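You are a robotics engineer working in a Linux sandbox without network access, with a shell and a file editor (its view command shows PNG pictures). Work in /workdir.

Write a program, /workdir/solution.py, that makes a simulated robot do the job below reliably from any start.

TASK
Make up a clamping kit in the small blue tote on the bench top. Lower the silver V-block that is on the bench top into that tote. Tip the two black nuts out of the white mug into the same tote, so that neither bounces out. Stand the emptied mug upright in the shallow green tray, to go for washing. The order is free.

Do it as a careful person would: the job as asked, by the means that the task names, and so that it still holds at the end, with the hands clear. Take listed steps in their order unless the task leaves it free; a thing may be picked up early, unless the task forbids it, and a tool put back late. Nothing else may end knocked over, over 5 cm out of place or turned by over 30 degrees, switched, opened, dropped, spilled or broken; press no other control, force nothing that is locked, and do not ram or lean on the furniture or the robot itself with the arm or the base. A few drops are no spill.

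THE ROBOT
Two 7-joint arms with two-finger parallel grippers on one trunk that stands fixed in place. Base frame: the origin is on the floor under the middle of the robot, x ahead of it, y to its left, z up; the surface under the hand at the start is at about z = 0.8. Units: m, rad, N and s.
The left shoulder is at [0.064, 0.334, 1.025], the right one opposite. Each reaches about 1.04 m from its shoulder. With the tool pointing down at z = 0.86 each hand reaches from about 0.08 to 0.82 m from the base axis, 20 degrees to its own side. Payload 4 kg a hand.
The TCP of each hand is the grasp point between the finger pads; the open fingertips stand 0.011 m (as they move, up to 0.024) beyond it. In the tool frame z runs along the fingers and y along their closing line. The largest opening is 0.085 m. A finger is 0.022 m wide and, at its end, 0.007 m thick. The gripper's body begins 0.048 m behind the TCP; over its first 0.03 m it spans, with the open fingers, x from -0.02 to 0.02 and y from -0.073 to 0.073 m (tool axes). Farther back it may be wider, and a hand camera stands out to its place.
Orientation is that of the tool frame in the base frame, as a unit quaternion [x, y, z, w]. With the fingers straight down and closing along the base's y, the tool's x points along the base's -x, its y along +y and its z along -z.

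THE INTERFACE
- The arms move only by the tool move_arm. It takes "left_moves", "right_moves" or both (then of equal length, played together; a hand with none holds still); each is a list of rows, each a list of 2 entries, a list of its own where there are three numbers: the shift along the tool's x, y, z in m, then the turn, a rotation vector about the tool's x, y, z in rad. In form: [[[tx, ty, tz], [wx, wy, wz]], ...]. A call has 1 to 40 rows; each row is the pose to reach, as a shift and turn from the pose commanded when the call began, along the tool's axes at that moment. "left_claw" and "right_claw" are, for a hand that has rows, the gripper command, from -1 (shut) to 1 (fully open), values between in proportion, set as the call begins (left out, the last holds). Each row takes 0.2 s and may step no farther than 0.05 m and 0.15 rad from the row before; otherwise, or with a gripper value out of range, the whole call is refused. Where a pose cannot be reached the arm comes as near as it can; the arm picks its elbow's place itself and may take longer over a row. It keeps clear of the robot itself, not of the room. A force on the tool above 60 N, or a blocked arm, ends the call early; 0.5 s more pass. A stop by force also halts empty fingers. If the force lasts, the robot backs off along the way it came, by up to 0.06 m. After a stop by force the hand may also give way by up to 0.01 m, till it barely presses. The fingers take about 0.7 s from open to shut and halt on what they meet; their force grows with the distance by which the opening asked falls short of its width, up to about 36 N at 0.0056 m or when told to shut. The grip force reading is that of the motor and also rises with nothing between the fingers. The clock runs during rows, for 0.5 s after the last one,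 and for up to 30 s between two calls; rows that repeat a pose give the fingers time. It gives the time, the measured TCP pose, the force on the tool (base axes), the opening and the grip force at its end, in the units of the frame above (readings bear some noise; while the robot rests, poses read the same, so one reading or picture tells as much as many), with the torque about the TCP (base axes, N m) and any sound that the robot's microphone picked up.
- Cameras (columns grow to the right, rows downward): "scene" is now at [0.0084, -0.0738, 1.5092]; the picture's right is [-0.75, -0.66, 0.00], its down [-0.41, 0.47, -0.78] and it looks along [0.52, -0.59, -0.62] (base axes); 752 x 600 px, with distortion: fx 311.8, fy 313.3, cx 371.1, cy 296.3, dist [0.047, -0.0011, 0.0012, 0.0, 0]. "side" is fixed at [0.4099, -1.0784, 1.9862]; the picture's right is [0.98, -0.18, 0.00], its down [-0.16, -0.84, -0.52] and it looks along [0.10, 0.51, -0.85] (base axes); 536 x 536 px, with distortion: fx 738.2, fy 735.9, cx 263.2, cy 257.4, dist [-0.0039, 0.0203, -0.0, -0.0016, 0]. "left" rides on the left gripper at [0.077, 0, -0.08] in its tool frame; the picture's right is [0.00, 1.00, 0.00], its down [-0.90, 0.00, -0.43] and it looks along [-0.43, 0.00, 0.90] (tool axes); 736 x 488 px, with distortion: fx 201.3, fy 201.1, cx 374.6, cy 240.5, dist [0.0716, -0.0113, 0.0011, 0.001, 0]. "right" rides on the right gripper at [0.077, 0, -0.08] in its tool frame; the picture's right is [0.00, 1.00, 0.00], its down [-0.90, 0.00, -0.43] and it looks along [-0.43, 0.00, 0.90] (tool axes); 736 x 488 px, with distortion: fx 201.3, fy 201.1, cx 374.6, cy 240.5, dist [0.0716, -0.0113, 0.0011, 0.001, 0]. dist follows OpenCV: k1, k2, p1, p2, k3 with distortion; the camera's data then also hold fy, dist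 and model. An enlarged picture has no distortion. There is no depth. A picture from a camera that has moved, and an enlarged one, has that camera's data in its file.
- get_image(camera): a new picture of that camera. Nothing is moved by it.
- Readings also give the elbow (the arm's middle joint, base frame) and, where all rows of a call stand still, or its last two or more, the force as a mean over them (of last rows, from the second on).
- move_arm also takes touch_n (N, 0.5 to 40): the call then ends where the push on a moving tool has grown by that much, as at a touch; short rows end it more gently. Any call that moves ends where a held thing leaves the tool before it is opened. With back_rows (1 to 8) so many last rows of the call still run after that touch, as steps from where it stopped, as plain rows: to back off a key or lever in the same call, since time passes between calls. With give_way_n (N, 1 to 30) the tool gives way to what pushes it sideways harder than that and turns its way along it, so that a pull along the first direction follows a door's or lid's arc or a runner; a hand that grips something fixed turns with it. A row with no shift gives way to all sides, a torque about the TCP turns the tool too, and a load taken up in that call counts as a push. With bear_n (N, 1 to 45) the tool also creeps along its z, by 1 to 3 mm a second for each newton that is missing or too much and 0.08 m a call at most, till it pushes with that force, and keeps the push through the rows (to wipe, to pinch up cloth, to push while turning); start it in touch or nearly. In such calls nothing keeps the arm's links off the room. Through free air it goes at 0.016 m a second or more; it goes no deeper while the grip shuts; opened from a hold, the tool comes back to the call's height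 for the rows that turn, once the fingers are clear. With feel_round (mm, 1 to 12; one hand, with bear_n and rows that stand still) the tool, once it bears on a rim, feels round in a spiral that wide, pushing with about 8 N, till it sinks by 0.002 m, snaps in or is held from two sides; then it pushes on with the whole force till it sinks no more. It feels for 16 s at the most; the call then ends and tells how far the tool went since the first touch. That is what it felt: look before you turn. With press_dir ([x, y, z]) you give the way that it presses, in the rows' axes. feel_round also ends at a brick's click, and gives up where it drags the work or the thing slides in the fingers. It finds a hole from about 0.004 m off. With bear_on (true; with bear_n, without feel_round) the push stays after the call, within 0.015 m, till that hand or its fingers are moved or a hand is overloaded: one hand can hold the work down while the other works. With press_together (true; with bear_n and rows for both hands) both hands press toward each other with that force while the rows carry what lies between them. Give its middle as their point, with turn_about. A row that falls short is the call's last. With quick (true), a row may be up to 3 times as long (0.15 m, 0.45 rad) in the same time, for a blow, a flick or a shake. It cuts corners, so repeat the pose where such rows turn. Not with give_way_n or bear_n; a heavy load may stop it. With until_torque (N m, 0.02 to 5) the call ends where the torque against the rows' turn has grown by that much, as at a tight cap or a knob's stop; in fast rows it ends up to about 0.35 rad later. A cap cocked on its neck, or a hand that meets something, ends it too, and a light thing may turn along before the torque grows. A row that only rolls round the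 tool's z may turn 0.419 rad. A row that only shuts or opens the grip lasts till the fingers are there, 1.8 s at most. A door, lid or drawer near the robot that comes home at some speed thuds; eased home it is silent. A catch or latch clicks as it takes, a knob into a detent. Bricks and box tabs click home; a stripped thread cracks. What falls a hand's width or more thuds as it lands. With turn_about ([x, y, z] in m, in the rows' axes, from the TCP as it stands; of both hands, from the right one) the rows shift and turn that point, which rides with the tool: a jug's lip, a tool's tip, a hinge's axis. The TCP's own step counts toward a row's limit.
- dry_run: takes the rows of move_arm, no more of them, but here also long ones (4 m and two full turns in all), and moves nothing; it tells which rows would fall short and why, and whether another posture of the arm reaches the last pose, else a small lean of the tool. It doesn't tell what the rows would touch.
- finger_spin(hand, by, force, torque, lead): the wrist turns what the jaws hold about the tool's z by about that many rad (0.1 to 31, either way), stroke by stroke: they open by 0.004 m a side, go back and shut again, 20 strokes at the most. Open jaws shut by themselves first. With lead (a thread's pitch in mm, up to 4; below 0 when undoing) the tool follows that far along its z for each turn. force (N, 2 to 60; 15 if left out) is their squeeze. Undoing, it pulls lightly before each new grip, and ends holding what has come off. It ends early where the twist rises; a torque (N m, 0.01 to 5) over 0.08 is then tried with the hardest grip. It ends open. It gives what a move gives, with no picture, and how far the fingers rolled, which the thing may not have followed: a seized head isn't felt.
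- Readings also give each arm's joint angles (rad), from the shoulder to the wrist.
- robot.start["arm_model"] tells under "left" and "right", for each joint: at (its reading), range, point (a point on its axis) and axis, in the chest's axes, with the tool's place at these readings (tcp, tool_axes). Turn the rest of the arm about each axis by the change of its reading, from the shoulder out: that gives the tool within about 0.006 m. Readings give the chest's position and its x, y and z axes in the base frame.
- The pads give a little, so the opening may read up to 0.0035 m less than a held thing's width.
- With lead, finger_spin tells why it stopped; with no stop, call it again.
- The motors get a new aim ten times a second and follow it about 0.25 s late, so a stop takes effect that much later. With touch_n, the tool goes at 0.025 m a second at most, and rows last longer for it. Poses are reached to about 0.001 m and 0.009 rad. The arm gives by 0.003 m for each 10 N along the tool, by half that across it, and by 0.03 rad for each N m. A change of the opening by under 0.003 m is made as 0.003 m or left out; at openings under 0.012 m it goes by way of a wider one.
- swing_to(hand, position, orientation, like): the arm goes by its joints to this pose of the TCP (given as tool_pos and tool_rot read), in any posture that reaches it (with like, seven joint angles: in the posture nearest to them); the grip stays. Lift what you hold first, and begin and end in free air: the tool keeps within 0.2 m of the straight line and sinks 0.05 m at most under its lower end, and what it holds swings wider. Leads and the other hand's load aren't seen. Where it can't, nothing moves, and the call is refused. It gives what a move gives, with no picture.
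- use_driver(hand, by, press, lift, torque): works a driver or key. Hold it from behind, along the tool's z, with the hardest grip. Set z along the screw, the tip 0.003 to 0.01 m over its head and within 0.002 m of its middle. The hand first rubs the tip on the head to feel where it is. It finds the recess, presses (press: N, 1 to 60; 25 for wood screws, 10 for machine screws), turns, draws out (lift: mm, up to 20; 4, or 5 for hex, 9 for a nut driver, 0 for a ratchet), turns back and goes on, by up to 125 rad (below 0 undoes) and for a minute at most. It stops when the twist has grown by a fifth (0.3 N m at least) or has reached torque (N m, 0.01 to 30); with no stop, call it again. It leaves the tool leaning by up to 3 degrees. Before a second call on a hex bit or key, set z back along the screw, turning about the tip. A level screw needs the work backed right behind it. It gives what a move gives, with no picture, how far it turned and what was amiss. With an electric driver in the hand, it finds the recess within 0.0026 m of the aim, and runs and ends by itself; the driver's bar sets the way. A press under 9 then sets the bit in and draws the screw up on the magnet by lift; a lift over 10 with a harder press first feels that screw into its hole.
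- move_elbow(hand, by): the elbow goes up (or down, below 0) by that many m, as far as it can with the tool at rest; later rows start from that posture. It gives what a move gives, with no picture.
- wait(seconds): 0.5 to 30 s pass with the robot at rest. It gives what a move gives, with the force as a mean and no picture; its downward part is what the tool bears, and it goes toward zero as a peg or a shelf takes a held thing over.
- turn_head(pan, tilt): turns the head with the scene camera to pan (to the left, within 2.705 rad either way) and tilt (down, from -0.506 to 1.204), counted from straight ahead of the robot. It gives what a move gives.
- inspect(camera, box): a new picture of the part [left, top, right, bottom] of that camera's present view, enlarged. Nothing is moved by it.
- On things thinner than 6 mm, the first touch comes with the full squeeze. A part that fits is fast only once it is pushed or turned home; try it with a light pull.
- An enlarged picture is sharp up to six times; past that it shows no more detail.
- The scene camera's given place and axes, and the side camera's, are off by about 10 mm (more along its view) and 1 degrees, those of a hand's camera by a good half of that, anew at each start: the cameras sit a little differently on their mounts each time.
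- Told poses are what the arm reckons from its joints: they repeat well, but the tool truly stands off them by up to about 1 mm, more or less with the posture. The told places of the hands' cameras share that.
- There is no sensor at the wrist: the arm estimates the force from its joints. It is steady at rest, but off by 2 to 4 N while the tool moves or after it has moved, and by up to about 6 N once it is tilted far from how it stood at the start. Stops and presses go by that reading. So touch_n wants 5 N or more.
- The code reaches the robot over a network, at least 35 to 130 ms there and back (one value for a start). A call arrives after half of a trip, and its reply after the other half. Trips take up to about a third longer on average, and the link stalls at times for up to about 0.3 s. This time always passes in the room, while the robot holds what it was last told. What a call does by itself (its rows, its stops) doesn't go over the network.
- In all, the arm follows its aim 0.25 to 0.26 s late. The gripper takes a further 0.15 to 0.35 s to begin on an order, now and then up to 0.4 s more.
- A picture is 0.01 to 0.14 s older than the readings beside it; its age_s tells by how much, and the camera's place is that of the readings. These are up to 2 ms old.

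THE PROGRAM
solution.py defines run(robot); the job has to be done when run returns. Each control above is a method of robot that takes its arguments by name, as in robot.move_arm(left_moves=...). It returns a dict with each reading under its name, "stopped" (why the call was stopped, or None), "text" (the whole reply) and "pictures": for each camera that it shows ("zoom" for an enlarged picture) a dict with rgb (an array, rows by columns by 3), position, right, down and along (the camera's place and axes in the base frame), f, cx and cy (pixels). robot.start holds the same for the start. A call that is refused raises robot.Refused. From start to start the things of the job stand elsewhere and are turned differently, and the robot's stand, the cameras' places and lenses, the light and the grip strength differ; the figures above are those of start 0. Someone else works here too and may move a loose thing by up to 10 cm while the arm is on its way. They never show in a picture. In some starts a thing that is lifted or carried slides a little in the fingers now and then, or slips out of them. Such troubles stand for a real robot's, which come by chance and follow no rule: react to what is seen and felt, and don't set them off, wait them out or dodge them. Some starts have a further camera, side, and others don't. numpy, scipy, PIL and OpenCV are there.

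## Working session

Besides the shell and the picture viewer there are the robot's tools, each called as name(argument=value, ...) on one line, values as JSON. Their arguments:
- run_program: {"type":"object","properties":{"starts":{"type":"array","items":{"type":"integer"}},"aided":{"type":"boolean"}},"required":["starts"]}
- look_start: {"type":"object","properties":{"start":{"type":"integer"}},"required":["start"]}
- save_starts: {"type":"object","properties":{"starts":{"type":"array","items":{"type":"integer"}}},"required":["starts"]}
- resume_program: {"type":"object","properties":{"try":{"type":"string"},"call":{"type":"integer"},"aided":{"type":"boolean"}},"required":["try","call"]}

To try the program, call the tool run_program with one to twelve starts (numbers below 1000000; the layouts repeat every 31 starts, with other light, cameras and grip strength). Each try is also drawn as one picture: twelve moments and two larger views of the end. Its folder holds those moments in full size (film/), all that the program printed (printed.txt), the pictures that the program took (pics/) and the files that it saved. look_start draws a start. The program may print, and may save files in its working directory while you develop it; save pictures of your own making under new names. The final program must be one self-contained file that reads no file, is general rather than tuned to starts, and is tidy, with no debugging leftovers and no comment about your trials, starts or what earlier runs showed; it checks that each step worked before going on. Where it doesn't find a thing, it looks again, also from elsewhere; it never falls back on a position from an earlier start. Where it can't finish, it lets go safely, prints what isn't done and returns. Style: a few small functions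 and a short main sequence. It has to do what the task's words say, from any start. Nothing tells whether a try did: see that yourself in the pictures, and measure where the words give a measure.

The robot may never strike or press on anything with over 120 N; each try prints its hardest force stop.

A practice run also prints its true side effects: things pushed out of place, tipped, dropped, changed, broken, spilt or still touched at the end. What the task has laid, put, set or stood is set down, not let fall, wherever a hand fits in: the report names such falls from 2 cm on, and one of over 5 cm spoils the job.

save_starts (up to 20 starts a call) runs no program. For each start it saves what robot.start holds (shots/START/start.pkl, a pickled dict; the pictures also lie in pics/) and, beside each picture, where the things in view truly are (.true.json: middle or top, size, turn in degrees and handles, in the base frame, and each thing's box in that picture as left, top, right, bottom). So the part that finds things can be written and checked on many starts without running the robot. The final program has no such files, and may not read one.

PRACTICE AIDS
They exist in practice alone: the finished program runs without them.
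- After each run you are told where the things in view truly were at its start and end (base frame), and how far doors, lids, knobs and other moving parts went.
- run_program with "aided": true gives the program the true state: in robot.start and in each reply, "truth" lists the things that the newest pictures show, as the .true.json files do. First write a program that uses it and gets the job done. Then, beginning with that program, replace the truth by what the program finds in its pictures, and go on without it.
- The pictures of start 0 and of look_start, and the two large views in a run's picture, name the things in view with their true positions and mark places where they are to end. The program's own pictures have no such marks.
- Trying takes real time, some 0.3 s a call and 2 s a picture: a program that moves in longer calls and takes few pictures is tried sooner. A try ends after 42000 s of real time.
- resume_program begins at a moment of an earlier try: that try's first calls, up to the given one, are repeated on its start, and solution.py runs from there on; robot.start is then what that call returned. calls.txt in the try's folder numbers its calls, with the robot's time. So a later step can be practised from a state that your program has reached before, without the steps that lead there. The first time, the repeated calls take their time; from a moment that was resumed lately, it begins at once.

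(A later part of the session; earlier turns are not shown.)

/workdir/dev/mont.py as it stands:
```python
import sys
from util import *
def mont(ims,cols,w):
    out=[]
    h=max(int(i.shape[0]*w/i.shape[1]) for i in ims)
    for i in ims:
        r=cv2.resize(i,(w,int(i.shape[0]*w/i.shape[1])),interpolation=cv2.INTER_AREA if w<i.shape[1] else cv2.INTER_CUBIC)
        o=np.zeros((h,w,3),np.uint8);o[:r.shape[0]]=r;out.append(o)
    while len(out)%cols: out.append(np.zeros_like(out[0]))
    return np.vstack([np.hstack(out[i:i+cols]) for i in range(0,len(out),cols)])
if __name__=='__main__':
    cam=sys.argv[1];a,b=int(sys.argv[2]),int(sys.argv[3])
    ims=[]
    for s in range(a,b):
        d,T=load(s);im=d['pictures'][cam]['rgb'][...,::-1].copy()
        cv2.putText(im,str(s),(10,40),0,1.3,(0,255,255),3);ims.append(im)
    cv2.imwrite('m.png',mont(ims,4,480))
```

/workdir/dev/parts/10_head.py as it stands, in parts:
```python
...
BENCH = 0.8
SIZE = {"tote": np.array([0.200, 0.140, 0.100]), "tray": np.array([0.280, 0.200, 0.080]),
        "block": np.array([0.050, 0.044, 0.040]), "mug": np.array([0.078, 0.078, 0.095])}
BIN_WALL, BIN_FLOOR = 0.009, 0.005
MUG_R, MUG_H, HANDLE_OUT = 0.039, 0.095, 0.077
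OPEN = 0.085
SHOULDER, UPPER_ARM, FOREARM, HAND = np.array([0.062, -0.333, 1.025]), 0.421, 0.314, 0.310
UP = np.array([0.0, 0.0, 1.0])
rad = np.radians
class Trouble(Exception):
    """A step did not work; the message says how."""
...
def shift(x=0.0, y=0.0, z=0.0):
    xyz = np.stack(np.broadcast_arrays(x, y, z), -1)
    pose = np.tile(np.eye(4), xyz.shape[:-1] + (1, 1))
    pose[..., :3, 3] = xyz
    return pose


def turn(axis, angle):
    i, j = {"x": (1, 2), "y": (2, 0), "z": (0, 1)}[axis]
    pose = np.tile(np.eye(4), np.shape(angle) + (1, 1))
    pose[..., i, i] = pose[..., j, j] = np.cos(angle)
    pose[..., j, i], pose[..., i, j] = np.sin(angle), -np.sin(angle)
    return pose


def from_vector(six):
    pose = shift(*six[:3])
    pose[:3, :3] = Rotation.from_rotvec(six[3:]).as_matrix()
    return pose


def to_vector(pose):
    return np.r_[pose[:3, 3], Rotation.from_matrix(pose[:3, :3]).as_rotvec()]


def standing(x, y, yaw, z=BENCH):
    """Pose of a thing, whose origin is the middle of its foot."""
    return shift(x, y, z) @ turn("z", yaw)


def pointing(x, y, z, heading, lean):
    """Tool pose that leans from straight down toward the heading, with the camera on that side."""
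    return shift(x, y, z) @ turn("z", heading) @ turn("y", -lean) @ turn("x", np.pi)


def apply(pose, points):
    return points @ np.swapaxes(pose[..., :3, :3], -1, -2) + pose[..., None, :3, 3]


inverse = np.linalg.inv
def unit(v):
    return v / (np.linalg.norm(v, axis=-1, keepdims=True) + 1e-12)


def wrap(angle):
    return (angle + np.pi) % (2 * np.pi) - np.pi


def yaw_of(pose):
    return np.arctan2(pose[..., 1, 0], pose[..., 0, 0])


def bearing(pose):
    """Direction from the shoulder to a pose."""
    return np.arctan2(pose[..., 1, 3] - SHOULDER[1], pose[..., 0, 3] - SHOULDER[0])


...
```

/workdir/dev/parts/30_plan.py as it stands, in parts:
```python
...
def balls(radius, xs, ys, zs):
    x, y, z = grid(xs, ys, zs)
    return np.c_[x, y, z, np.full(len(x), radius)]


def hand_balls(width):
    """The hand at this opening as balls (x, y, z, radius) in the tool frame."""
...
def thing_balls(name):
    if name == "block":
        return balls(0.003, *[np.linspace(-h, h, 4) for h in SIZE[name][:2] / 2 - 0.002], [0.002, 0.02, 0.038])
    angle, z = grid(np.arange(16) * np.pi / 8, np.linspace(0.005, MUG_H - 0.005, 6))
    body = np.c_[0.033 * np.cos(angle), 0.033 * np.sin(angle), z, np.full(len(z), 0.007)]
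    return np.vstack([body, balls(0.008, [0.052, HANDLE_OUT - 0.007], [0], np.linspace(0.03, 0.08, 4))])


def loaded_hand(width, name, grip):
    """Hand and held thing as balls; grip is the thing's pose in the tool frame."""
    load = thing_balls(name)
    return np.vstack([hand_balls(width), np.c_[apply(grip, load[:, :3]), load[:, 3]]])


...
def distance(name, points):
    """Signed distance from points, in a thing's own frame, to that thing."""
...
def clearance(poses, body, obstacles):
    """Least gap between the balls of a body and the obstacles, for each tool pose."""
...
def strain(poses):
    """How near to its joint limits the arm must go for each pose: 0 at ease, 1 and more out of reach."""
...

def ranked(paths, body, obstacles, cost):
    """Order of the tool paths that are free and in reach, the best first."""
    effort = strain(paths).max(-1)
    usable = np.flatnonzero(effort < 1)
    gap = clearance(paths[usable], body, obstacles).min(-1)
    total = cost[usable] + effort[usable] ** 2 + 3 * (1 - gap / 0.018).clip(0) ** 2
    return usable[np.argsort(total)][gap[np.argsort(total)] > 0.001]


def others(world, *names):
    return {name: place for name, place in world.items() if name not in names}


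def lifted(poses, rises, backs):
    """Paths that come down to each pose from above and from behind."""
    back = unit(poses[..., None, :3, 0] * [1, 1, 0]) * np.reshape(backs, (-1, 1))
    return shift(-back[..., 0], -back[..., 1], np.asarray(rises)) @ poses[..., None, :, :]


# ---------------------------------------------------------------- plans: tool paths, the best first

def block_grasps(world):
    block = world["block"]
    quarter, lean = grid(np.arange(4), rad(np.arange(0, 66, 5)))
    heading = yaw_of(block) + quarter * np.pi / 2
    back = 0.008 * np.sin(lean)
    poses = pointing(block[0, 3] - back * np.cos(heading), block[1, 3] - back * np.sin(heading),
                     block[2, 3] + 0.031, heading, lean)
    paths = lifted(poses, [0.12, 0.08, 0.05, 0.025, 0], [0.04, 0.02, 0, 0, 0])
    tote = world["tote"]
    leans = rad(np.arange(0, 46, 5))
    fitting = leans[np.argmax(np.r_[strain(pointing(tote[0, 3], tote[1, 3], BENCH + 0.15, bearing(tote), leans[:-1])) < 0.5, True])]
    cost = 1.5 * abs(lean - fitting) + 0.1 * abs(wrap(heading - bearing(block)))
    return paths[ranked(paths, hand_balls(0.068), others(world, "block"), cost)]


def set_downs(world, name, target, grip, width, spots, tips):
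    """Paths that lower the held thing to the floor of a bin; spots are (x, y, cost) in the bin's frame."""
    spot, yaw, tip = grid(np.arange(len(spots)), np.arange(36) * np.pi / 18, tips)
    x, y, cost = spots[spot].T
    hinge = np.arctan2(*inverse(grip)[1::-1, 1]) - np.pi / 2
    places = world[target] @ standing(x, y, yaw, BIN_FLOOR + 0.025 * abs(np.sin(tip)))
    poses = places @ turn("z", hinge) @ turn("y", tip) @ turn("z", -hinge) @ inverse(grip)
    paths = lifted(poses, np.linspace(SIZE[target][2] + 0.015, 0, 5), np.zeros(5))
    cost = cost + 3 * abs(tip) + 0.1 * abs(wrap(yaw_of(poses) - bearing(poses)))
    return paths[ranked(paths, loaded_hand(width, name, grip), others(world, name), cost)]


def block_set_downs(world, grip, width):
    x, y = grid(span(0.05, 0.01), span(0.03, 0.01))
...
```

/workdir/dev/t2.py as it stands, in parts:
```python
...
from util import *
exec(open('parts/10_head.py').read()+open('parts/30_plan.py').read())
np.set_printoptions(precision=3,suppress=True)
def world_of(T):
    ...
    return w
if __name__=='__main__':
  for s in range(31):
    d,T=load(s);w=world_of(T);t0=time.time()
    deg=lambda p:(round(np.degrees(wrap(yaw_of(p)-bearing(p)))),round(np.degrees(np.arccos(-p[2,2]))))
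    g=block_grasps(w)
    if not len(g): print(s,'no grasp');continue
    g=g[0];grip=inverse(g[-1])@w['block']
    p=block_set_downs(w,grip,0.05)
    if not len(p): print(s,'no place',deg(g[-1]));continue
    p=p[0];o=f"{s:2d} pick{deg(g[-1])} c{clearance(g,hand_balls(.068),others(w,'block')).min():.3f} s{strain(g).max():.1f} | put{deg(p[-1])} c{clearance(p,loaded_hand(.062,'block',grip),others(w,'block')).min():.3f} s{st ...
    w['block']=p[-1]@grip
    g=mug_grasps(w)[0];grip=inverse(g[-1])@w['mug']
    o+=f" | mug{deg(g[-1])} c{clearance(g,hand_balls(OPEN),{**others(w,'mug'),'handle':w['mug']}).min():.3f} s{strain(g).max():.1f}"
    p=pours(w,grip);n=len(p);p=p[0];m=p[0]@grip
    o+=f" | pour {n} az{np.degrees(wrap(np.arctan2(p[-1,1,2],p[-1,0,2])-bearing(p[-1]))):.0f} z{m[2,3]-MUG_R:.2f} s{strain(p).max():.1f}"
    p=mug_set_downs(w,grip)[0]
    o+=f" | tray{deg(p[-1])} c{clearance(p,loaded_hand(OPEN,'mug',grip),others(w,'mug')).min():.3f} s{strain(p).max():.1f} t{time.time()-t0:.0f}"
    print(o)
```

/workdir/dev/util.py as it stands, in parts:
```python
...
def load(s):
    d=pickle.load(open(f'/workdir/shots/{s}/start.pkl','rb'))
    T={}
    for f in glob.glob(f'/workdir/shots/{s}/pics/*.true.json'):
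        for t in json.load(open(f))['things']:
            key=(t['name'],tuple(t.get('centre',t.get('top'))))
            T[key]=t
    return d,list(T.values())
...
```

```bash
cd /workdir/dev; python3 - <<'E'
s=open('parts/30_plan.py').read()
a=s.index('def ranked')
s=s[:a]+'''def others(world, *names):
    return {name: place for name, place in world.items() if name not in names}


def angle_between(a, b):
    return np.arccos((((a[..., :3, :3] * b[..., :3, :3]).sum((-1, -2)) - 1) / 2).clip(-1, 1))


def between(a, b, step, swing):
    """Poses that lead evenly from a to b."""
    move, spin = b[:3, 3] - a[:3, 3], to_vector(inverse(a) @ b)[3:]
    count = int(max(np.linalg.norm(move) / step, np.linalg.norm(spin) / swing)) + 1
    return [shift(*move * t) @ a @ from_vector(np.r_[0, 0, 0, spin * t]) for t in np.arange(1, count + 1) / count]


def filled(start, keys, step, swing):
    return np.array([p for a, b in zip([start, *keys], keys) for p in between(a, b, step, swing)])


def plans(build, bounds, body, obstacles, tries=8):
    """Yield tool paths that are free and in reach, the best first and each turned unlike those before it.

    build turns columns of free parameters, drawn within bounds, into paths and their costs.
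    """
    random, (low, high), given = np.random.default_rng(0), np.array(bounds).T, []
    for _ in range(tries):
        choices = random.uniform(low, high, (8000, len(low)))
        for spread in (0.12, 0.08, 0.06, 0.04, 0.03, 0.02, 0.01, 0.0):
            paths, cost = build(*choices.T)
            effort = strain(paths).max(-1)
            cost = cost + effort.clip(0, 1) ** 2 + 20 * (effort - 0.9).clip(0)
            cost += sum(30 * (angle_between(paths[:, -1], end) < 0.3) for end in given)
            near = np.argsort(cost)[:1200]
            gap = clearance(paths[near], body, obstacles).min(-1)
            order = np.argsort(cost[near] + 4 * (1 - gap / 0.016).clip(0) ** 2)[:50]
            best, elite = near[order[0]], choices[near[order]]
            drift = spread * (high - low) * random.normal(size=(20, *elite.shape))
            choices = np.vstack([elite, *np.clip(elite + drift * (random.random(drift.shape) < 0.6), low, high)])
        given.append(paths[best, -1])
        if effort[best] < 1 and gap[order[0]] > -0.002:
            yield paths[best]


def from_above(poses, rises, backs):
    """Paths that come down to each pose from above, and from behind by backs for each metre of height."""
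    back = (unit(poses[:, :3, 0] * [1, 1, 0]) * backs[:, None])[:, None] * rises[:, None]
    return shift(-back[..., 0], -back[..., 1], rises) @ poses[:, None]


# ---------------------------------------------------------------- plans

def block_grasps(world):
    block, tote = world["block"], world["tote"]
    leans = rad(np.arange(0, 36, 5))
    short = strain(pointing(tote[0, 3], tote[1, 3], BENCH + 0.1, bearing(tote), leans)) > 0.7
    fitting = rad(5) * short.sum()

    def build(quarter, skew, lean, side, height, ahead, back):
        heading = yaw_of(block) + np.floor(quarter) * np.pi / 2
        poses = standing(block[0, 3], block[1, 3], heading + skew, block[2, 3] + height)
        poses = poses @ turn("x", side) @ pointing(ahead - 0.008 * np.sin(lean), 0, 0, 0, lean)
        cost = (2 * abs(lean - fitting) + 0.1 * abs(wrap(heading - bearing(block))) + 3 * abs(skew) + 5 * abs(side)
                + 60 * abs(height - 0.032) + 60 * abs(ahead))
        return from_above(poses, np.array([0.125, 0.09, 0.06, 0.04, 0.02, 0]), back), cost + 0.5 * back

    bounds = [(0, 3.999), (-0.25, 0.25), (0, rad(62)), (-0.2, 0.2), (0.031, 0.038), (-0.008, 0.008), (0, 0.6)]
    return plans(build, bounds, hand_balls(BLOCK_OPENING), others(world, "block"))


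def lowerings(world, name, target, grip, width, spot_cost, slack):
    """Paths that lower the held thing to the floor of a bin, out of level by slack times 35 degrees at most."""
    hinge = np.arctan2(*inverse(grip)[1::-1, 1]) - np.pi / 2
    length, breadth, depth = SIZE[target]
    corners = balls(0, [-0.025, 0.025], [-0.022, 0.022], [0])[:, :3]

    def build(x, y, heading, tip, side, back):
        tilt = turn("x", side * slack) @ turn("y", tip * slack) @ turn("z", -hinge)
        foot = BIN_FLOOR - apply(tilt, corners)[..., 2].min(-1)
        yaw = heading + bearing(world[target]) - yaw_of(world[target])
        poses = world[target] @ standing(x, y, yaw, foot) @ tilt @ inverse(grip)
        cost = spot_cost(x, y) + 3 * abs(tip) + 5 * abs(side) + 0.1 * abs(heading) + 0.5 * back
        return from_above(poses, np.linspace(depth + 0.02, 0, 8), back), cost

    bounds = [(0.04 - length / 2, length / 2 - 0.04), (0.035 - breadth / 2, breadth / 2 - 0.035), (-2.2, 2.2),
              (-0.2, 0.6), (-0.22, 0.22), (0, 0.5)]
    return plans(build, bounds, loaded_hand(width, name, grip), others(world, name))


def block_lowerings(world, grip, width):
    return lowerings(world, "block", "tote", grip, width + 0.006, lambda x, y: 0.6 - 12 * abs(x), slack=1)


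def mug_lowerings(world, grip):
    return lowerings(world, "mug", "tray", grip, OPEN, lambda x, y: 4 * np.hypot(x, y), slack=0)


def mug_grasps(world):
    """Paths to a slanted hold across the mug, just under its rim and clear of the handle."""
    mug = world["mug"]

    def build(heading, lean):
        poses = pointing(mug[0, 3], mug[1, 3], mug[2, 3] + MUG_H - 0.026, heading + bearing(mug), lean)
        back = np.array([0.09, 0.09, 0.065, 0.045, 0.025, 0]) + 0.004
        paths = shift(z=np.array([0.06, 0, 0, 0, 0, 0])) @ poses[:, None] @ shift(z=-back)
        return paths, 6 * (rad(56) - lean) + 0.3 * abs(heading)

    return plans(build, [(-2.6, 2.6), rad([42, 56])], hand_balls(OPEN), {**others(world, "mug"), "handle": mug})


TILTS = rad([80, 90, 100, 110, 120, 130, 140])


def pourings(world, grip):
    """Paths that tip the held mug about its lip, low over the free part of the tote."""
    tote = world["tote"]
    far_side = np.arctan2(*inverse(grip)[1::-1, 2])

    def build(x, y, heading, roll, height, rise):
        yaw = heading + np.pi + bearing(tote) - yaw_of(tote)
        flight = np.stack([np.c_[x + d * np.cos(yaw), y + d * np.sin(yaw), 0 * x + 0.03] for d in (0, 0.03, 0.06)])
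        room = (SIZE["tote"][:2] / 2 - BIN_WALL - abs(flight[..., :2])).min((0, 2))
        apart = distance("block", apply(inverse(world["block"]) @ tote, flight[1:])).min(0)
        cost = 5 * (1 - room / 0.045).clip(0) ** 2 + (1 - apart / 0.03).clip(0, 1) + 50 * height + 5 * rise
        heights = SIZE["tote"][2] + height[:, None] + rise[:, None] * np.array([1, 1, 0.5, 0, 0, 0, 0])
        lips = tote @ standing(x[:, None], y[:, None], yaw[:, None], heights + 0.04 * (TILTS < rad(85)))
        in_mug = shift(-MUG_R, 0, -MUG_H) @ turn("z", roll - far_side) @ inverse(grip)
        return lips @ turn("y", TILTS) @ in_mug[:, None], cost + 0.15 * abs(heading)

    bounds = [(-0.07, 0.07), (-0.04, 0.04), (-2.0, 2.0), (-0.9, 0.9), (-0.03, 0.07), (0, 0.06)]
    return plans(build, bounds, loaded_hand(0.078, "mug", grip), others(world, "mug"), tries=14)

'''
open('parts/30_plan.py','w').write(s)
s=open('parts/10_head.py').read()
s=s.replace("OPEN = 0.085","OPEN, BLOCK_OPENING = 0.085, 0.066")
open('parts/10_head.py','w').write(s)
s=open('t2.py').read()
s=s[:s.index("if __name__")]+'''if __name__=='__main__':
  for s in range(31):
    d,T=load(s);w=world_of(T);t0=time.time()
    deg=lambda p:(round(np.degrees(wrap(yaw_of(p)-bearing(p)))),round(np.degrees(np.arccos(-p[2,2]))),round(np.degrees(np.arcsin(p[2,1]))))
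    g=next(block_grasps(w),None)
    if g is None: print(s,'no grasp');continue
    grip=inverse(g[-1])@w['block']
    p=next(block_lowerings(w,grip,0.05),None)
    if p is None: print(s,'no place',deg(g[-1]));continue
    o=f"{s:2d} pick{deg(g[-1])} c{clearance(g,hand_balls(.066),others(w,'block')).min()*1e3:.0f} s{strain(g).max():.1f}|put{deg(p[-1])} c{clearance(p,loaded_hand(.056,'block',grip),others(w,'block')).min()*1e3:.0f} s{strain(p).max():.1f} {((inverse(w['tote'])@p[-1]@grip)[:2,3]*1e3).round()}"
    w['block']=p[-1]@grip
    g=next(mug_grasps(w));grip=inverse(g[-1])@w['mug']
    o+=f"|mug{deg(g[-1])[:2]} c{clearance(g,hand_balls(OPEN),{**others(w,'mug'),'handle':w['mug']}).min()*1e3:.0f} s{strain(g).max():.1f}"
    p=next(pourings(w,grip));m=p[3]@grip
    o+=f"|pour az{np.degrees(wrap(np.arctan2(p[-1,1,2],p[-1,0,2])-bearing(p[-1]))):.0f} z{apply(m,thing_balls('mug')[5:96:6,:3])[:,2].min()-.008:.3f} c{clearance(p,loaded_hand(.078,'mug',grip),others(w,'mug')).min()*1e3:.0f} s{strain(p).max():.1f}"
    p=next(mug_lowerings(w,grip))
    o+=f"|tray{deg(p[-1])[:2]} c{clearance(p,loaded_hand(OPEN,'mug',grip),others(w,'mug')).min()*1e3:.0f} s{strain(p).max():.1f} t{time.time()-t0:.0f}"
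    print(o.replace(', ',','))
'''
open('t2.py','w').write(s)
E
python3 t2.py
```

```text
 0 pick(-28,0,0) c19 s0.0|put(147,0,0) c15 s0.1 [15.  0.]|mug(-52,56) c25 s0.2|pour az88 z0.881 c11 s0.1|tray(52,56) c15 s0.0 t4
 1 pick(2,16,0) c55 s0.1|put(134,10,0) c14 s0.1 [10. 16.]|mug(-49,56) c26 s0.2|pour az55 z0.879 c11 s0.0|tray(66,56) c17 s0.0 t4
 2 pick(35,33,0) c67 s0.1|put(147,22,7) c7 s0.2 [43.  8.]|mug(-96,50) c6 s0.3|pour az100 z0.885 c10 s0.2|tray(-63,50) c16 s0.0 t5
 3 pick(-9,30,0) c29 s0.1|put(-92,20,-8) c10 s0.0 [40. -4.]|mug(-54,56) c30 s0.2|pour az-42 z0.878 c11 s0.0|tray(-87,56) c16 s0.0 t5
 4 pick(0,10,0) c63 s0.0|put(53,11,3) c13 s0.4 [  5. -22.]|mug(-49,56) c26 s0.2|pour az-44 z0.888 c12 s0.0|tray(61,56) c17 s0.0 t4
 5 pick(-21,0,0) c14 s0.0|put(108,0,0) c15 s0.2 [-14.  -2.]|mug(-55,56) c28 s0.2|pour az-20 z0.878 c11 s0.2|tray(-85,56) c15 s0.0 t4
 6 pick(-19,3,0) c69 s0.1|put(141,3,0) c16 s0.1 [14.  3.]|mug(-48,56) c25 s0.2|pour az86 z0.879 c12 s0.1|tray(-67,56) c16 s0.0 t5
 7 pick(-6,20,0) c15 s0.0|put(64,23,12) c9 s0.4 [11.  5.]|mug(-49,56) c26 s0.2|pour az18 z0.892 c11 s0.2|tray(-72,56) c16 s0.0 t5
 8 pick(-3,6,0) c172 s0.1|put(109,6,0) c15 s0.0 [16. 12.]|mug(-56,56) c37 s0.2|pour az49 z0.883 c11 s0.0|tray(99,56) c16 s0.1 t5
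 9 pick(11,34,0) c41 s0.1|put(111,24,8) c7 s0.1 [43.  5.]|mug(-52,56) c25 s0.2|pour az70 z0.878 c11 s0.0|tray(54,56) c16 s0.0 t4
10 pick(9,0,0) c44 s0.0|put(147,1,0) c15 s0.3 [15. -1.]|mug(-55,56) c32 s0.2|pour az-83 z0.883 c11 s0.1|tray(-60,56) c16 s0.0 t4
11 pick(14,17,0) c11 s0.8|put(-143,6,0) c15 s0.4 [-17.   4.]|mug(-55,56) c31 s0.2|pour az88 z0.882 c13 s0.2|tray(-86,56) c16 s0.0 t4
12 pick(44,0,0) c91 s0.0|put(148,0,0) c15 s0.4 [-12.  -3.]|mug(-55,56) c32 s0.2|pour az83 z0.883 c12 s0.1|tray(80,56) c20 s0.0 t4
13 pick(-85,0,0) c32 s0.2|put(146,0,0) c16 s0.1 [-12.  -2.]|mug(-55,56) c32 s0.2|pour az38 z0.883 c11 s0.2|tray(-82,56) c16 s0.0 t4
14 pick(11,23,0) c16 s0.0|put(125,12,0) c13 s0.1 [-10. -14.]|mug(-52,56) c19 s0.2|pour az34 z0.879 c12 s0.1|tray(51,56) c15 s0.0 t4
15 pick(23,14,0) c58 s0.1|put(-138,11,0) c15 s0.2 [ -9. -21.]|mug(-54,56) c30 s0.2|pour az-55 z0.880 c10 s0.0|tray(-81,56) c16 s0.0 t4
16 pick(19,0,0) c102 s0.1|put(164,0,0) c15 s0.2 [-14.   2.]|mug(-61,56) c36 s0.2|pour az50 z0.885 c12 s0.1|tray(-91,56) c16 s0.1 t4
17 pick(42,8,0) c29 s0.1|put(-148,8,0) c15 s0.2 [-10. -19.]|mug(-52,56) c23 s0.2|pour az-53 z0.879 c12 s0.0|tray(-73,56) c16 s0.0 t4
18 pick(-64,0,0) c24 s0.1|put(-143,0,0) c15 s0.1 [-13.  -1.]|mug(-54,56) c18 s0.2|pour az-78 z0.883 c11 s0.0|tray(-90,56) c18 s0.1 t4
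19 pick(8,17,0) c50 s0.1|put(144,8,0) c15 s0.2 [14. -8.]|mug(-49,56) c26 s0.2|pour az29 z0.879 c11 s0.1|tray(71,56) c15 s0.0 t4
20 no place (2, 53, 2)
21 pick(56,0,0) c27 s0.0|put(159,0,0) c16 s0.2 [9. 2.]|mug(-55,56) c27 s0.2|pour az55 z0.883 c11 s0.0|tray(-84,56) c16 s0.0 t5
22 no place (6, 30, 0)
23 pick(-73,0,0) c14 s0.0|put(156,0,0) c15 s0.2 [14.  0.]|mug(-56,56) c4 s0.3|pour az45 z0.879 c11 s0.2|tray(103,56) c16 s0.1 t5
24 pick(5,30,0) c15 s0.0|put(-78,22,-12) c11 s0.4 [10. -1.]|mug(-52,56) c25 s0.2|pour az-29 z0.880 c11 s0.2|tray(84,56) c14 s0.0 t5
25 pick(-11,10,0) c8 s0.9|put(81,10,0) c14 s0.0 [-22.  11.]|mug(-57,56) c33 s0.2|pour az-41 z0.878 c11 s0.0|tray(-78,56) c16 s0.0 t4
26 pick(25,19,0) c70 s0.1|put(-53,9,0) c14 s0.1 [9. 9.]|mug(-54,56) c30 s0.2|pour az20 z0.883 c13 s0.4|tray(53,56) c16 s0.0 t4
27 pick(-27,8,0) c50 s0.2|put(-139,7,0) c14 s0.2 [-17.  13.]|mug(-52,56) c23 s0.2|pour az-78 z0.880 c12 s0.0|tray(61,56) c16 s0.0 t4
28 pick(90,11,11) c30 s0.3|put(-139,11,11) c15 s0.1 [21. 22.]|mug(-51,56) c31 s0.2|pour az-50 z0.880 c11 s0.0|tray(92,56) c14 s0.1 t4
29 pick(120,0,0) c20 s0.0|put(126,0,0) c16 s0.1 [  7. -17.]|mug(-55,56) c24 s0.2|pour az42 z0.880 c11 s0.0|tray(80,56) c14 s0.0 t4
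30 no place (-32, 55, 0)
```

```bash
cd /workdir/dev; sed -i 's|hinge = np.arctan2(\*inverse(grip)\[1::-1, 1\]) - np.pi / 2|hinge = np.arctan2(*inverse(grip)[1::-1, 1]) + np.pi / 2|' parts/30_plan.py; python3 t2.py | cut -d'|' -f1,2,5
```

```text
 0 pick(-28,0,0) c19 s0.0|put(1,0,0) c15 s0.0 [ 8. -7.]|tray(2,56) c16 s0.2 t4
 1 pick(2,16,0) c55 s0.1|put(-9,9,0) c14 s0.0 [ 17. -12.]|tray(42,56) c15 s0.0 t4
 2 pick(35,33,0) c67 s0.1|put(-18,11,0) c15 s0.0 [-18.  -2.]|tray(-1,50) c16 s0.1 t4
 3 pick(-9,30,0) c29 s0.1|put(17,10,0) c15 s0.0 [16. -0.]|tray(38,56) c16 s0.2 t4
 4 pick(0,10,0) c63 s0.0|put(15,8,0) c14 s0.2 [  9. -11.]|tray(31,56) c15 s0.0 t4
 5 pick(-21,0,0) c14 s0.0|put(45,0,0) c15 s0.2 [-14.   1.]|tray(-43,56) c17 s0.1 t4
 6 pick(-19,3,0) c69 s0.1|put(22,3,0) c16 s0.0 [15. -3.]|tray(-45,56) c16 s0.0 t4
 7 pick(-6,20,0) c15 s0.0|put(-46,21,-13) c11 s0.2 [18. -7.]|tray(-16,56) c16 s0.2 t4
 8 pick(-3,6,0) c172 s0.1|put(-10,6,0) c14 s0.0 [19. -7.]|tray(44,56) c17 s0.2 t4
 9 pick(11,34,0) c41 s0.1|put(13,11,0) c15 s0.0 [-14.  -2.]|tray(6,56) c16 s0.2 t4
10 pick(9,0,0) c44 s0.0|put(1,0,0) c15 s0.0 [  9. -17.]|tray(3,56) c16 s0.2 t4
11 pick(14,17,0) c11 s0.8|put(4,16,0) c14 s0.0 [-7. 23.]|tray(52,56) c16 s0.1 t4
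12 pick(44,0,0) c91 s0.0|put(0,0,0) c16 s0.0 [  8. -18.]|tray(49,56) c17 s0.1 t4
13 pick(-85,0,0) c32 s0.2|put(-32,0,0) c15 s0.0 [-14.   1.]|tray(-31,56) c17 s0.2 t4
14 pick(11,23,0) c16 s0.0|put(-19,10,0) c13 s0.0 [-21.   5.]|tray(-6,56) c16 s0.2 t4
15 pick(23,14,0) c58 s0.1|put(13,9,0) c14 s0.0 [18. 11.]|tray(-43,56) c17 s0.1 t4
16 pick(19,0,0) c102 s0.1|put(-16,0,0) c16 s0.0 [-13.  -0.]|tray(56,56) c15 s0.1 t4
17 pick(42,8,0) c29 s0.1|put(8,7,0) c14 s0.0 [21.  9.]|tray(-36,56) c16 s0.1 t4
18 pick(-64,0,0) c24 s0.1|put(4,0,0) c16 s0.0 [ 8. -7.]|tray(30,56) c17 s0.2 t4
19 pick(8,17,0) c50 s0.1|put(-86,9,0) c14 s0.0 [19.  9.]|tray(55,56) c17 s0.0 t4
20 pick(2,53,2) c13 s0.5|put(12,44,15) c2 s0.3 [35.  8.]|tray(-8,56) c14 s0.2 t4
21 pick(56,0,0) c27 s0.0|put(-10,0,0) c15 s0.0 [14.  0.]|tray(-15,56) c17 s0.2 t4
22 pick(6,30,0) c19 s0.0|put(2,31,-9) c4 s0.7 [-12.  14.]|tray(55,56) c16 s0.0 t4
23 pick(-73,0,0) c14 s0.0|put(-24,0,0) c15 s0.0 [15.  0.]|tray(-72,56) c16 s0.1 t4
24 pick(5,30,0) c15 s0.0|put(30,13,0) c12 s0.1 [-14.   7.]|tray(-3,56) c16 s0.2 t6
25 pick(-11,10,0) c8 s0.9|put(18,10,0) c15 s0.0 [20.  8.]|tray(-48,56) c16 s0.0 t5
26 pick(25,19,0) c70 s0.1|put(-47,9,0) c14 s0.1 [10.  8.]|tray(8,56) c16 s0.1 t5
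27 pick(-27,8,0) c50 s0.2|put(3,7,0) c15 s0.0 [-11. -17.]|tray(27,56) c15 s0.0 t5
28 pick(90,11,11) c30 s0.3|put(17,10,10) c15 s0.0 [-24.   4.]|tray(7,56) c16 s0.2 t4
29 pick(120,0,0) c20 s0.0|put(-21,0,0) c16 s0.2 [12. -2.]|tray(0,56) c17 s0.2 t5
30 pick(-32,55,0) c56 s0.3|put(-2,33,-4) c3 s0.7 [ -4. -12.]|tray(-23,56) c15 s0.0 t5
```

```bash
cd /workdir/dev; cat > parts/40_arm.py <<'E'

# ---------------------------------------------------------------- the arm

HOME = pointing(0.40, -0.40, 1.17, 0, rad(32))
HOME_JOINTS = [0.0, -0.2, 0.0, 1.6, 0.0, 1.2, 0.0]
PARKED = pointing(0.27, 0.36, 1.2, 0, 0)


class Arm:
    """The right arm with its gripper and camera."""

    def __init__(self, robot):
        self.robot, self.reading = robot, robot.start
        self.mount = np.eye(4)
        self.body = hand_balls(OPEN)

    @property
    def pose(self):
        pose = shift(*self.reading["right_tool_pos"])
        pose[:3, :3] = Rotation.from_quat(self.reading["right_tool_rot"]).as_matrix()
        return pose

    @property
    def width(self):
        return self.reading["right_width"]

    def rows(self, poses):
        return [to_vector(step).reshape(2, 3).tolist() for step in inverse(self.pose) @ poses]

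    def can_follow(self, keys):
        poses = filled(self.pose, keys, 0.15, 0.4)
        try:
            return "fall short" not in self.robot.dry_run(right_moves=self.rows(poses))["text"]
        except self.robot.Refused:
            return False

    def follow(self, keys, step=0.035, swing=0.11, **options):
        """Move through the poses; returns why the arm stopped early, or None."""
        poses = filled(self.pose, keys, step, swing)
        for part in np.array_split(poses, len(poses) // 26 + 1):
            self.reading = self.robot.move_arm(right_moves=self.rows(part), **options)
            if self.reading["stopped"]:
                return self.reading["stopped"]

    def set_opening(self, width):
        claw = float(np.clip(2 * width / OPEN - 1, -1, 1))
        self.reading = self.robot.move_arm(right_moves=[[[0, 0, 0], [0, 0, 0]]] * 3, right_claw=claw)
        self.body = hand_balls(self.width)

    def swing(self, hand, pose, **options):
        quaternion = Rotation.from_matrix(pose[:3, :3]).as_quat().tolist()
        self.reading = self.robot.swing_to(hand=hand, position=pose[:3, 3].tolist(), orientation=quaternion, **options)

    def route(self, path, obstacles):
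        """Key poses of a free way to the start of a path that the arm can also follow to its end, or None."""
        here, start = self.pose, path[0]
        lean = np.arccos(-here[2, 2])
        least = min(0.02, clearance(np.array([here, start]), self.body, obstacles).min() - 0.002)
        ways = [[]]
        for rise, share in itertools.product((0.0, 0.05, 0.1), (0.5, 0.9)):
            via = shift(*(1 - share) * here[:3, 3] + share * start[:3, 3] + rise * UP)
            ways.append([pointing(*via[:3, 3], bearing(via), max(lean, rad(30)))])
        for way in ways:
            poses = filled(here, [*way, start], 0.02, 0.1)
            ahead = np.array([np.cos(bearing(poses)), np.sin(bearing(poses))]).T
            backward = (poses[:, :2, 0] * ahead).sum(-1).min() < -0.9 and not way
            if not backward and clearance(poses, self.body, obstacles).min() > least and self.can_follow([*way, *path]):
                return [*way, start]

    def approach(self, paths, obstacles):
        """Go to the start of the first of the paths that can be followed, and return that path."""
        for path in paths:
            way = self.route(path, obstacles)
            if way:
                self.go(way)
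                return path
        raise Trouble("found no way that the arm can reach")

    def go(self, keys, **options):
        stopped = self.follow(keys, **options)
        if stopped:
            raise Trouble(f"the arm stopped: {stopped}")

E
cat > aided_main.py <<'E'

import pickle
LOG=[]
NAMES=dict(block='vee block',tote='small parts tote',mug='mug',tray='finished parts tote')
def pack(p): 
    q=dict(p);q['rgb']=cv2.imencode('.png',p['rgb'])[1];return q
def note(arm,tag):
    r=arm.reading
    print(tag,'t',r['clock'],'w',r['right_width'],'ff',r['right_finger_force'],'F',r['right_ft_force'],'q',r['right_joint angles'],'ez',r['right_elbow'][2],r['stopped'],[l for l in r['text'].split('\n') if not l.startswith(('left','right_','chest','head','clock','right joints','truth'))])
def shot(arm,world,tag,target=None,radius=0.1):
    if target is None: r=arm.robot.get_image(camera='right');p=r['pictures']['right']
    else:
        c=arm.robot.start['pictures']['right'];d=apply(inverse(arm.pose@CAM),np.array([target]))[0]
        u,v=c['cx']+c['f']*d[0]/d[2],c['cy']+c['f']*d[1]/d[2];h=max(41,c['f']*radius/d[2])
        box=[max(0,u-1.5*h),max(0,v-h),min(735,u+1.5*h),min(487,v+h)]
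        r=arm.robot.inspect(camera='right',box=[int(b) for b in box]);p=r['pictures']['zoom']
    LOG.append(dict(tag=tag,pic=pack(p),pose=arm.pose,truth=r.get('truth'),width=arm.width))
    take(world,r)
def take(world,r):
    tr=r.get('truth') or []
    if isinstance(tr,dict): tr=tr['things']
    for k,n in NAMES.items():
        for t in tr:
            if t['name']==n:
                c=np.array(t.get('centre',t.get('top')));a=rad(t['yaw'])
                if k=='mug': c=c-0.019*np.array([np.cos(a),np.sin(a),0])
                new=standing(c[0],c[1],a)
                if k in world and np.linalg.norm(new[:2,3]-world[k][:2,3])>0.01 and c[2]<0.87: print('  moved',k,world[k][:2,3],t)
                if c[2]<0.87: world[k]=new
    return tr
CAM=shift(0.077,0,-0.08)@turn('y',-rad(25.5))@turn('z',np.pi/2)
def viewpoints(point,offset,dist,slant0):
    b=bearing(shift(*point))
    for slant in rad(np.arange(slant0,60,8)):
      for k in (1,0.6,0.2):
        h=b+offset*k
        pose=pointing(0,0,0,h,slant+rad(15))
        cam=np.array(point)+dist*np.array([-np.sin(slant)*np.cos(h),-np.sin(slant)*np.sin(h),np.cos(slant)])
        pose=shift(*cam-(pose@CAM)[:3,3])@pose
        if strain(pose)<0.5: yield pose[None]
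def run(robot):
    arm=Arm(robot);world={}
    take(world,robot.start)
    try: job(arm,world)
    except Trouble as e: print('TROUBLE',e);note(arm,'trouble')
    finally: pickle.dump(LOG,open('log.pkl','wb'))
def job(arm,world):
    arm.swing('left',PARKED,like=[0,-0.1,0,1.6,0,1.6,0]);arm.swing('right',HOME,like=HOME_JOINTS);note(arm,'home')
    shot(arm,world,'home')
    world['wall']=standing(0.92,0,0) if abs(yaw_of(world['mug'])+np.pi/2)<.3 else standing(1.0,0.1,np.pi/4)
    c=(world['tote'][:3,3]+world['tray'][:3,3])/2
    for p,off,dist,sl in ((world['tray'][:3,3]*.4+c*.6,1.2,0.40,8),(c,0,0.33,24),(world['tote'][:3,3]*.4+c*.6,-1.2,0.40,8)):
        arm.approach((v for v in viewpoints(p,off,dist,sl) if clearance(v,arm.body,world)>0.05),world);shot(arm,world,'survey')
    for off,sl in ((0.8,24),(-0.5,8)):
        arm.approach((v for v in viewpoints(world['block'][:3,3],off,0.3,sl) if clearance(v,arm.body,world)>0.02),world);shot(arm,world,'block',world['block'][:3,3]+[0,0,.02],0.1)
    for attempt in range(3):
        arm.set_opening(BLOCK_OPENING)
        path=arm.approach(block_grasps(world),world);old=world['block'];shot(arm,world,'preblock',world['block'][:3,3]+[0,0,.02],0.1)
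        if np.abs(old-world['block']).max()<0.005: break
    arm.go(path[1:],step=0.02);note(arm,'at block')
    arm.set_opening(0);note(arm,'gripped');width=arm.width
    grip=inverse(arm.pose)@world.pop('block');arm.body=loaded_hand(width,'block',grip)
    arm.go(path[-2::-1],step=0.02);note(arm,'lifted');shot(arm,{},'heldblock')
    for attempt in range(3):
        path=arm.approach(block_lowerings(world,grip,width),world);old=world['tote'];w={};shot(arm,w,'overtote');world['tote']=w.get('tote',old)
        if np.abs(old-world['tote']).max()<0.005: break
    arm.go(path[1:-1],step=0.02);note(arm,'low')
    arm.follow([shift(z=-0.008)@path[-1]],step=0.004,touch_n=6);note(arm,'touch');print('  dz',arm.pose[2,3]-path[-1][2,3])
    world['block']=arm.pose@grip
    arm.set_opening(width+0.012);note(arm,'released')
    arm.go(path[-2::-1],step=0.02);shot(arm,world,'placed');arm.set_opening(OPEN)
    arm.approach((v for v in viewpoints(world['mug'][:3,3]+[0,0,0.05],-0.5,0.3,8) if clearance(v,arm.body,world)>0.02),world);shot(arm,world,'mug',world['mug'][:3,3]+[0,0,.05],0.12)
    for attempt in range(3):
        path=arm.approach(mug_grasps(world),world);old=world['mug'];shot(arm,world,'premug')
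        if np.abs(old-world['mug']).max()<0.005: break
    arm.go(path[1:],step=0.02);note(arm,'at mug')
    arm.set_opening(0);note(arm,'gripped');shot(arm,{},'grippedmug')
    grip=inverse(arm.pose)@world.pop('mug');arm.body=loaded_hand(0.078,'mug',grip)
    arm.go([shift(z=0.125)@arm.pose],step=0.02);note(arm,'lifted');shot(arm,{},'heldmug')
    upright=arm.pose
    path=arm.approach(pourings(world,grip),world);note(arm,'ready')
    for k,p in enumerate(path[1:]):
        arm.go([p],step=0.012,swing=0.05);note(arm,'tilt %d'%np.degrees(TILTS[k+1]))
        if k>0:
            shot(arm,{},'tilt');tr=LOG[-1]['truth'];tr=tr['things'] if isinstance(tr,dict) else tr
            print('   ',[(t['name'],t['centre'],t['tilt']) for t in tr if 'nut' in t['name'] or t['name']=='mug'])
    arm.go(path[-2::-1],step=0.02);note(arm,'back')
    for attempt in range(3):
        path=arm.approach(mug_lowerings(world,grip),world);old=world['tray'];w={};shot(arm,w,'overtray');world['tray']=w.get('tray',old)
        if np.abs(old-world['tray']).max()<0.005: break
    arm.go(path[1:-1],step=0.02);note(arm,'low')
    arm.follow([shift(z=-0.008)@path[-1]],step=0.004,touch_n=6);note(arm,'touch');print('  dz',arm.pose[2,3]-path[-1][2,3])
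    world['mug']=arm.pose@grip
    arm.set_opening(OPEN);note(arm,'released')
    arm.go([arm.pose@shift(z=-0.07),shift(z=0.08)@arm.pose@shift(z=-0.07)],step=0.02);shot(arm,world,'stood')
    arm.approach((v for v in viewpoints(world['tote'][:3,3],0,0.35,0) if clearance(v,arm.body,world)>0.02),world);shot(arm,world,'final',world['tote'][:3,3]+[0,0,.05],0.13)
E
cat parts/10_head.py parts/30_plan.py parts/40_arm.py aided_main.py > ../solution.py
```

```text
(no output)
```

run_program(starts=[0], aided=true)

```text
start 0: the program ran to its end; ended at 110 s after 71 calls; force stops 0; side effects: none; picture: runs/006_start0/film.png
truly, at the start (base frame, m): vee block middle [0.623, -0.506, 0.82], turned 45.0 degrees; small parts tote middle [0.424, -0.622, 0.85], turned 54.0 degrees; mug middle [0.51, -0.394, 0.847], turned -90.0 degrees; flange nut middle [0.51, -0.36, 0.815], turned -90.0 degrees; finished parts tote top [0.799, -0.34, 0.805], turned 177.0 degrees; die block middle [0.49, -0.046, 0.81], turned -88.0 degrees; die block middle [0.41, -0.047, 0.81], turned -89.0 degrees; die block middle [0.49, -0.135, 0.81], turned -89.0 degrees; die block middle [0.41, -0.135, 0.81], turned -90.0 degrees; die block middle [0.49, 0.042, 0.81], turned -88.0 degrees; die block middle [0.41, 0.043, 0.81], turned -93.0 degrees; die block middle [0.49, -0.227, 0.81], turned -86.0 degrees; die block middle [0.411, -0.228, 0.81], turned -91.0 degrees
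truly, at the end (base frame, m): vee block middle [0.418, -0.628, 0.825], turned 51.0 degrees; small parts tote middle [0.424, -0.622, 0.85], turned 54.0 degrees; mug middle [0.826, -0.349, 0.852], turned -30.0 degrees; tee nut middle [0.495, -0.587, 0.814], turned -173.0 degrees; flange nut middle [0.453, -0.548, 0.813], turned 11.0 degrees; finished parts tote top [0.799, -0.34, 0.805], turned 177.0 degrees; grey rag middle [0.363, -0.853, 0.807], its own corners [[0.399, -0.802, 0.801], [0.423, -0.88, 0.809], [0.381, -0.958, 0.801], [0.287, -0.815, 0.761]], 62% lying open; die block middle [0.411, -0.228, 0.81], turned -91.0 degrees; die block middle [0.49, -0.227, 0.81], turned -86.0 degrees
truly, parts that move: grinding room bench first drawer slides from 0 (shut) to 372 (open) mm: 0 at the start, 0 to 0 on the way, 0 at the end; grinding room bench second drawer slides from 0 (shut) to 372 (open) mm: 0 at the start, 0 to 0 on the way, 0 at the end
1.368, 0.768, -2.763] ez 1.3421 None []
lifted t 72.3 w 0.0784 ff 35.7 F [-2.6, -3.3, -3.8] q [0.752, 0.386, 0.316, 2.086, 1.141, 0.967, -2.292] ez 1.414 None []
ready t 79.4 w 0.0784 ff 35.5 F [0.8, -0.4, -2.7] q [0.148, 0.609, 1.002, 1.546, 3.06, -1.203, -1.393] ez 1.367 None []
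tilt 90 t 80.8 w 0.0784 ff 35.7 F [1.0, -1.2, -1.7] q [0.288, 0.784, 1.115, 1.609, 3.049, -1.114, -1.45] ez 1.3189 None []
tilt 100 t 82.2 w 0.0784 ff 35.7 F [1.0, -2.2, -2.6] q [0.41, 0.984, 1.272, 1.611, 2.981, -1.117, -1.45] ez 1.252 None []
    [('mug', [0.408, -0.654, 0.925], 97), ('tee nut', [0.389, -0.679, 0.929], 99), ('flange nut', [0.367, -0.662, 0.943], 100)]
tilt 110 t 83.6 w 0.0784 ff 35.3 F [1.0, -3.5, -2.3] q [0.485, 1.203, 1.389, 1.59, 2.904, -1.154, -1.447] ez 1.1709 None []
    [('mug', [0.411, -0.65, 0.915], 107), ('tee nut', [0.442, -0.588, 0.869], 133), ('flange nut', [0.453, -0.572, 0.839], 38)]
tilt 119 t 85.8 w 0.0784 ff 35.6 F [1.1, -3.3, -1.5] q [0.538, 1.41, 1.515, 1.55, 2.845, -1.227, -1.419] ez 1.0861 None []
    [('mug', [0.414, -0.645, 0.921], 117), ('tee nut', [0.495, -0.587, 0.814], 180), ('flange nut', [0.453, -0.548, 0.813], 180)]
tilt 130 t 87.3 w 0.0784 ff 35.6 F [0.6, -2.8, -1.6] q [0.571, 1.621, 1.637, 1.499, 2.789, -1.309, -1.403] ez 0.9969 None []
    [('mug', [0.42, -0.637, 0.926], 127), ('tee nut', [0.495, -0.587, 0.814], 180), ('flange nut', [0.453, -0.548, 0.813], 180)]
tilt 140 t 88.8 w 0.0784 ff 35.6 F [0.6, -4.4, -2.4] q [0.578, 1.785, 1.707, 1.44, 2.791, -1.384, -1.421] ez 0.929 None []
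    [('mug', [0.424, -0.63, 0.929], 137), ('tee nut', [0.495, -0.587, 0.814], 180), ('flange nut', [0.453, -0.548, 0.813], 180)]
back t 91.9 w 0.0784 ff 35.1 F [0.6, -0.4, -3.0] q [0.295, 0.949, 1.609, 1.55, 2.545, -1.381, -0.911] ez 1.2653 None []
low t 100.9 w 0.0784 ff 35.5 F [-4.0, -3.3, -6.1] q [0.7, 1.349, 1.478, 1.744, 0.824, -1.044, -1.799] ez 1.1109 None []
touch t 102.7 w 0.0784 ff 35.3 F [-4.3, -1.9, -4.0] q [0.695, 1.363, 1.454, 1.747, 0.796, -1.033, -1.775] ez 1.106 stopped in row 6 (right hand): the force on the tool changed by as much as was asked; the commanded pose now lies on the row's line, as far along as the tool got ["stopped in row 6 (right hand): the force on the tool changed by as much as was asked; the commanded pose now lies on the row's line, as far along as the tool got"]
  dz 0.0019000000000001238
released t 104.2 w 0.085 ff 0.1 F [-4.0, -2.4, -2.2] q [0.695, 1.363, 1.452, 1.745, 0.796, -1.033, -1.775] ez 1.106 None []
```

```bash
cd /workdir; head -12 runs/006_start0/printed.txt | cut -c1-260; cd dev; cat > showlog.py <<'E'
import sys
from mont import *
def loadlog(d):
    L=pickle.load(open(f'{d}/log.pkl','rb'))
    for e in L: e['pic']['rgb']=cv2.imdecode(e['pic']['rgb'],1)
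    return L
if __name__=='__main__':
    L=loadlog(sys.argv[1]);ims=[]
    for i,e in enumerate(L):
        if len(sys.argv)>2 and e['tag'] not in sys.argv[2].split(','): continue
        im=e['pic']['rgb'][...,::-1].copy();cv2.putText(im,f"{i} {e['tag']}",(10,30),0,1,(0,255,255),2);ims.append(im)
    cv2.imwrite('m.png',mont(ims,4,490))
E
python3 showlog.py ../runs/006_start0
```

```text
home t 16.2 w 0.085 ff 0.0 F [-1.9, -2.0, -0.7] q [-0.073, -0.316, 0.19, 1.859, -0.091, 1.054, 0.29] ez 1.425 None []
at block t 42.4 w 0.0663 ff 0.0 F [-1.1, -1.3, -0.4] q [-0.119, 0.873, 0.375, 1.257, -0.33, 1.068, -0.253] ez 1.294 None []
gripped t 44.2 w 0.0499 ff 35.8 F [-0.5, -1.8, -0.2] q [-0.117, 0.873, 0.375, 1.257, -0.33, 1.068, -0.253] ez 1.294 None []
lifted t 46.8 w 0.0499 ff 35.8 F [0.7, -1.1, -6.4] q [-0.122, 0.752, 0.403, 1.068, -0.279, 1.37, -0.311] ez 1.33 None []
low t 51.9 w 0.0499 ff 35.3 F [0.0, -1.0, -4.9] q [-0.445, 0.606, 0.387, 1.733, -0.3, 0.862, 0.293] ez 1.369 None []
touch t 53.9 w 0.0499 ff 35.9 F [-0.9, -1.3, -4.6] q [-0.443, 0.63, 0.38, 1.756, -0.305, 0.812, 0.295] ez 1.364 stopped in row 7 (right hand): the force on the tool changed by as much as was asked; the commanded pose now lies on the row's line, as far along as
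  dz 0.00016996176304850952
released t 55.3 w 0.0616 ff 0.0 F [-1.0, -1.6, 0.2] q [-0.443, 0.63, 0.38, 1.754, -0.305, 0.812, 0.295] ez 1.363 None []
at mug t 68.5 w 0.085 ff 0.0 F [-2.5, -3.0, 1.1] q [0.757, 0.712, 0.342, 2.18, 1.37, 0.768, -2.763] ez 1.3421 None []
gripped t 70.2 w 0.0784 ff 35.8 F [-2.6, -2.8, 0.6] q [0.757, 0.712, 0.342, 2.18, 1.368, 0.768, -2.763] ez 1.3421 None []
lifted t 72.3 w 0.0784 ff 35.7 F [-2.6, -3.3, -3.8] q [0.752, 0.386, 0.316, 2.086, 1.141, 0.967, -2.292] ez 1.414 None []
ready t 79.4 w 0.0784 ff 35.5 F [0.8, -0.4, -2.7] q [0.148, 0.609, 1.002, 1.546, 3.06, -1.203, -1.393] ez 1.367 None []
```

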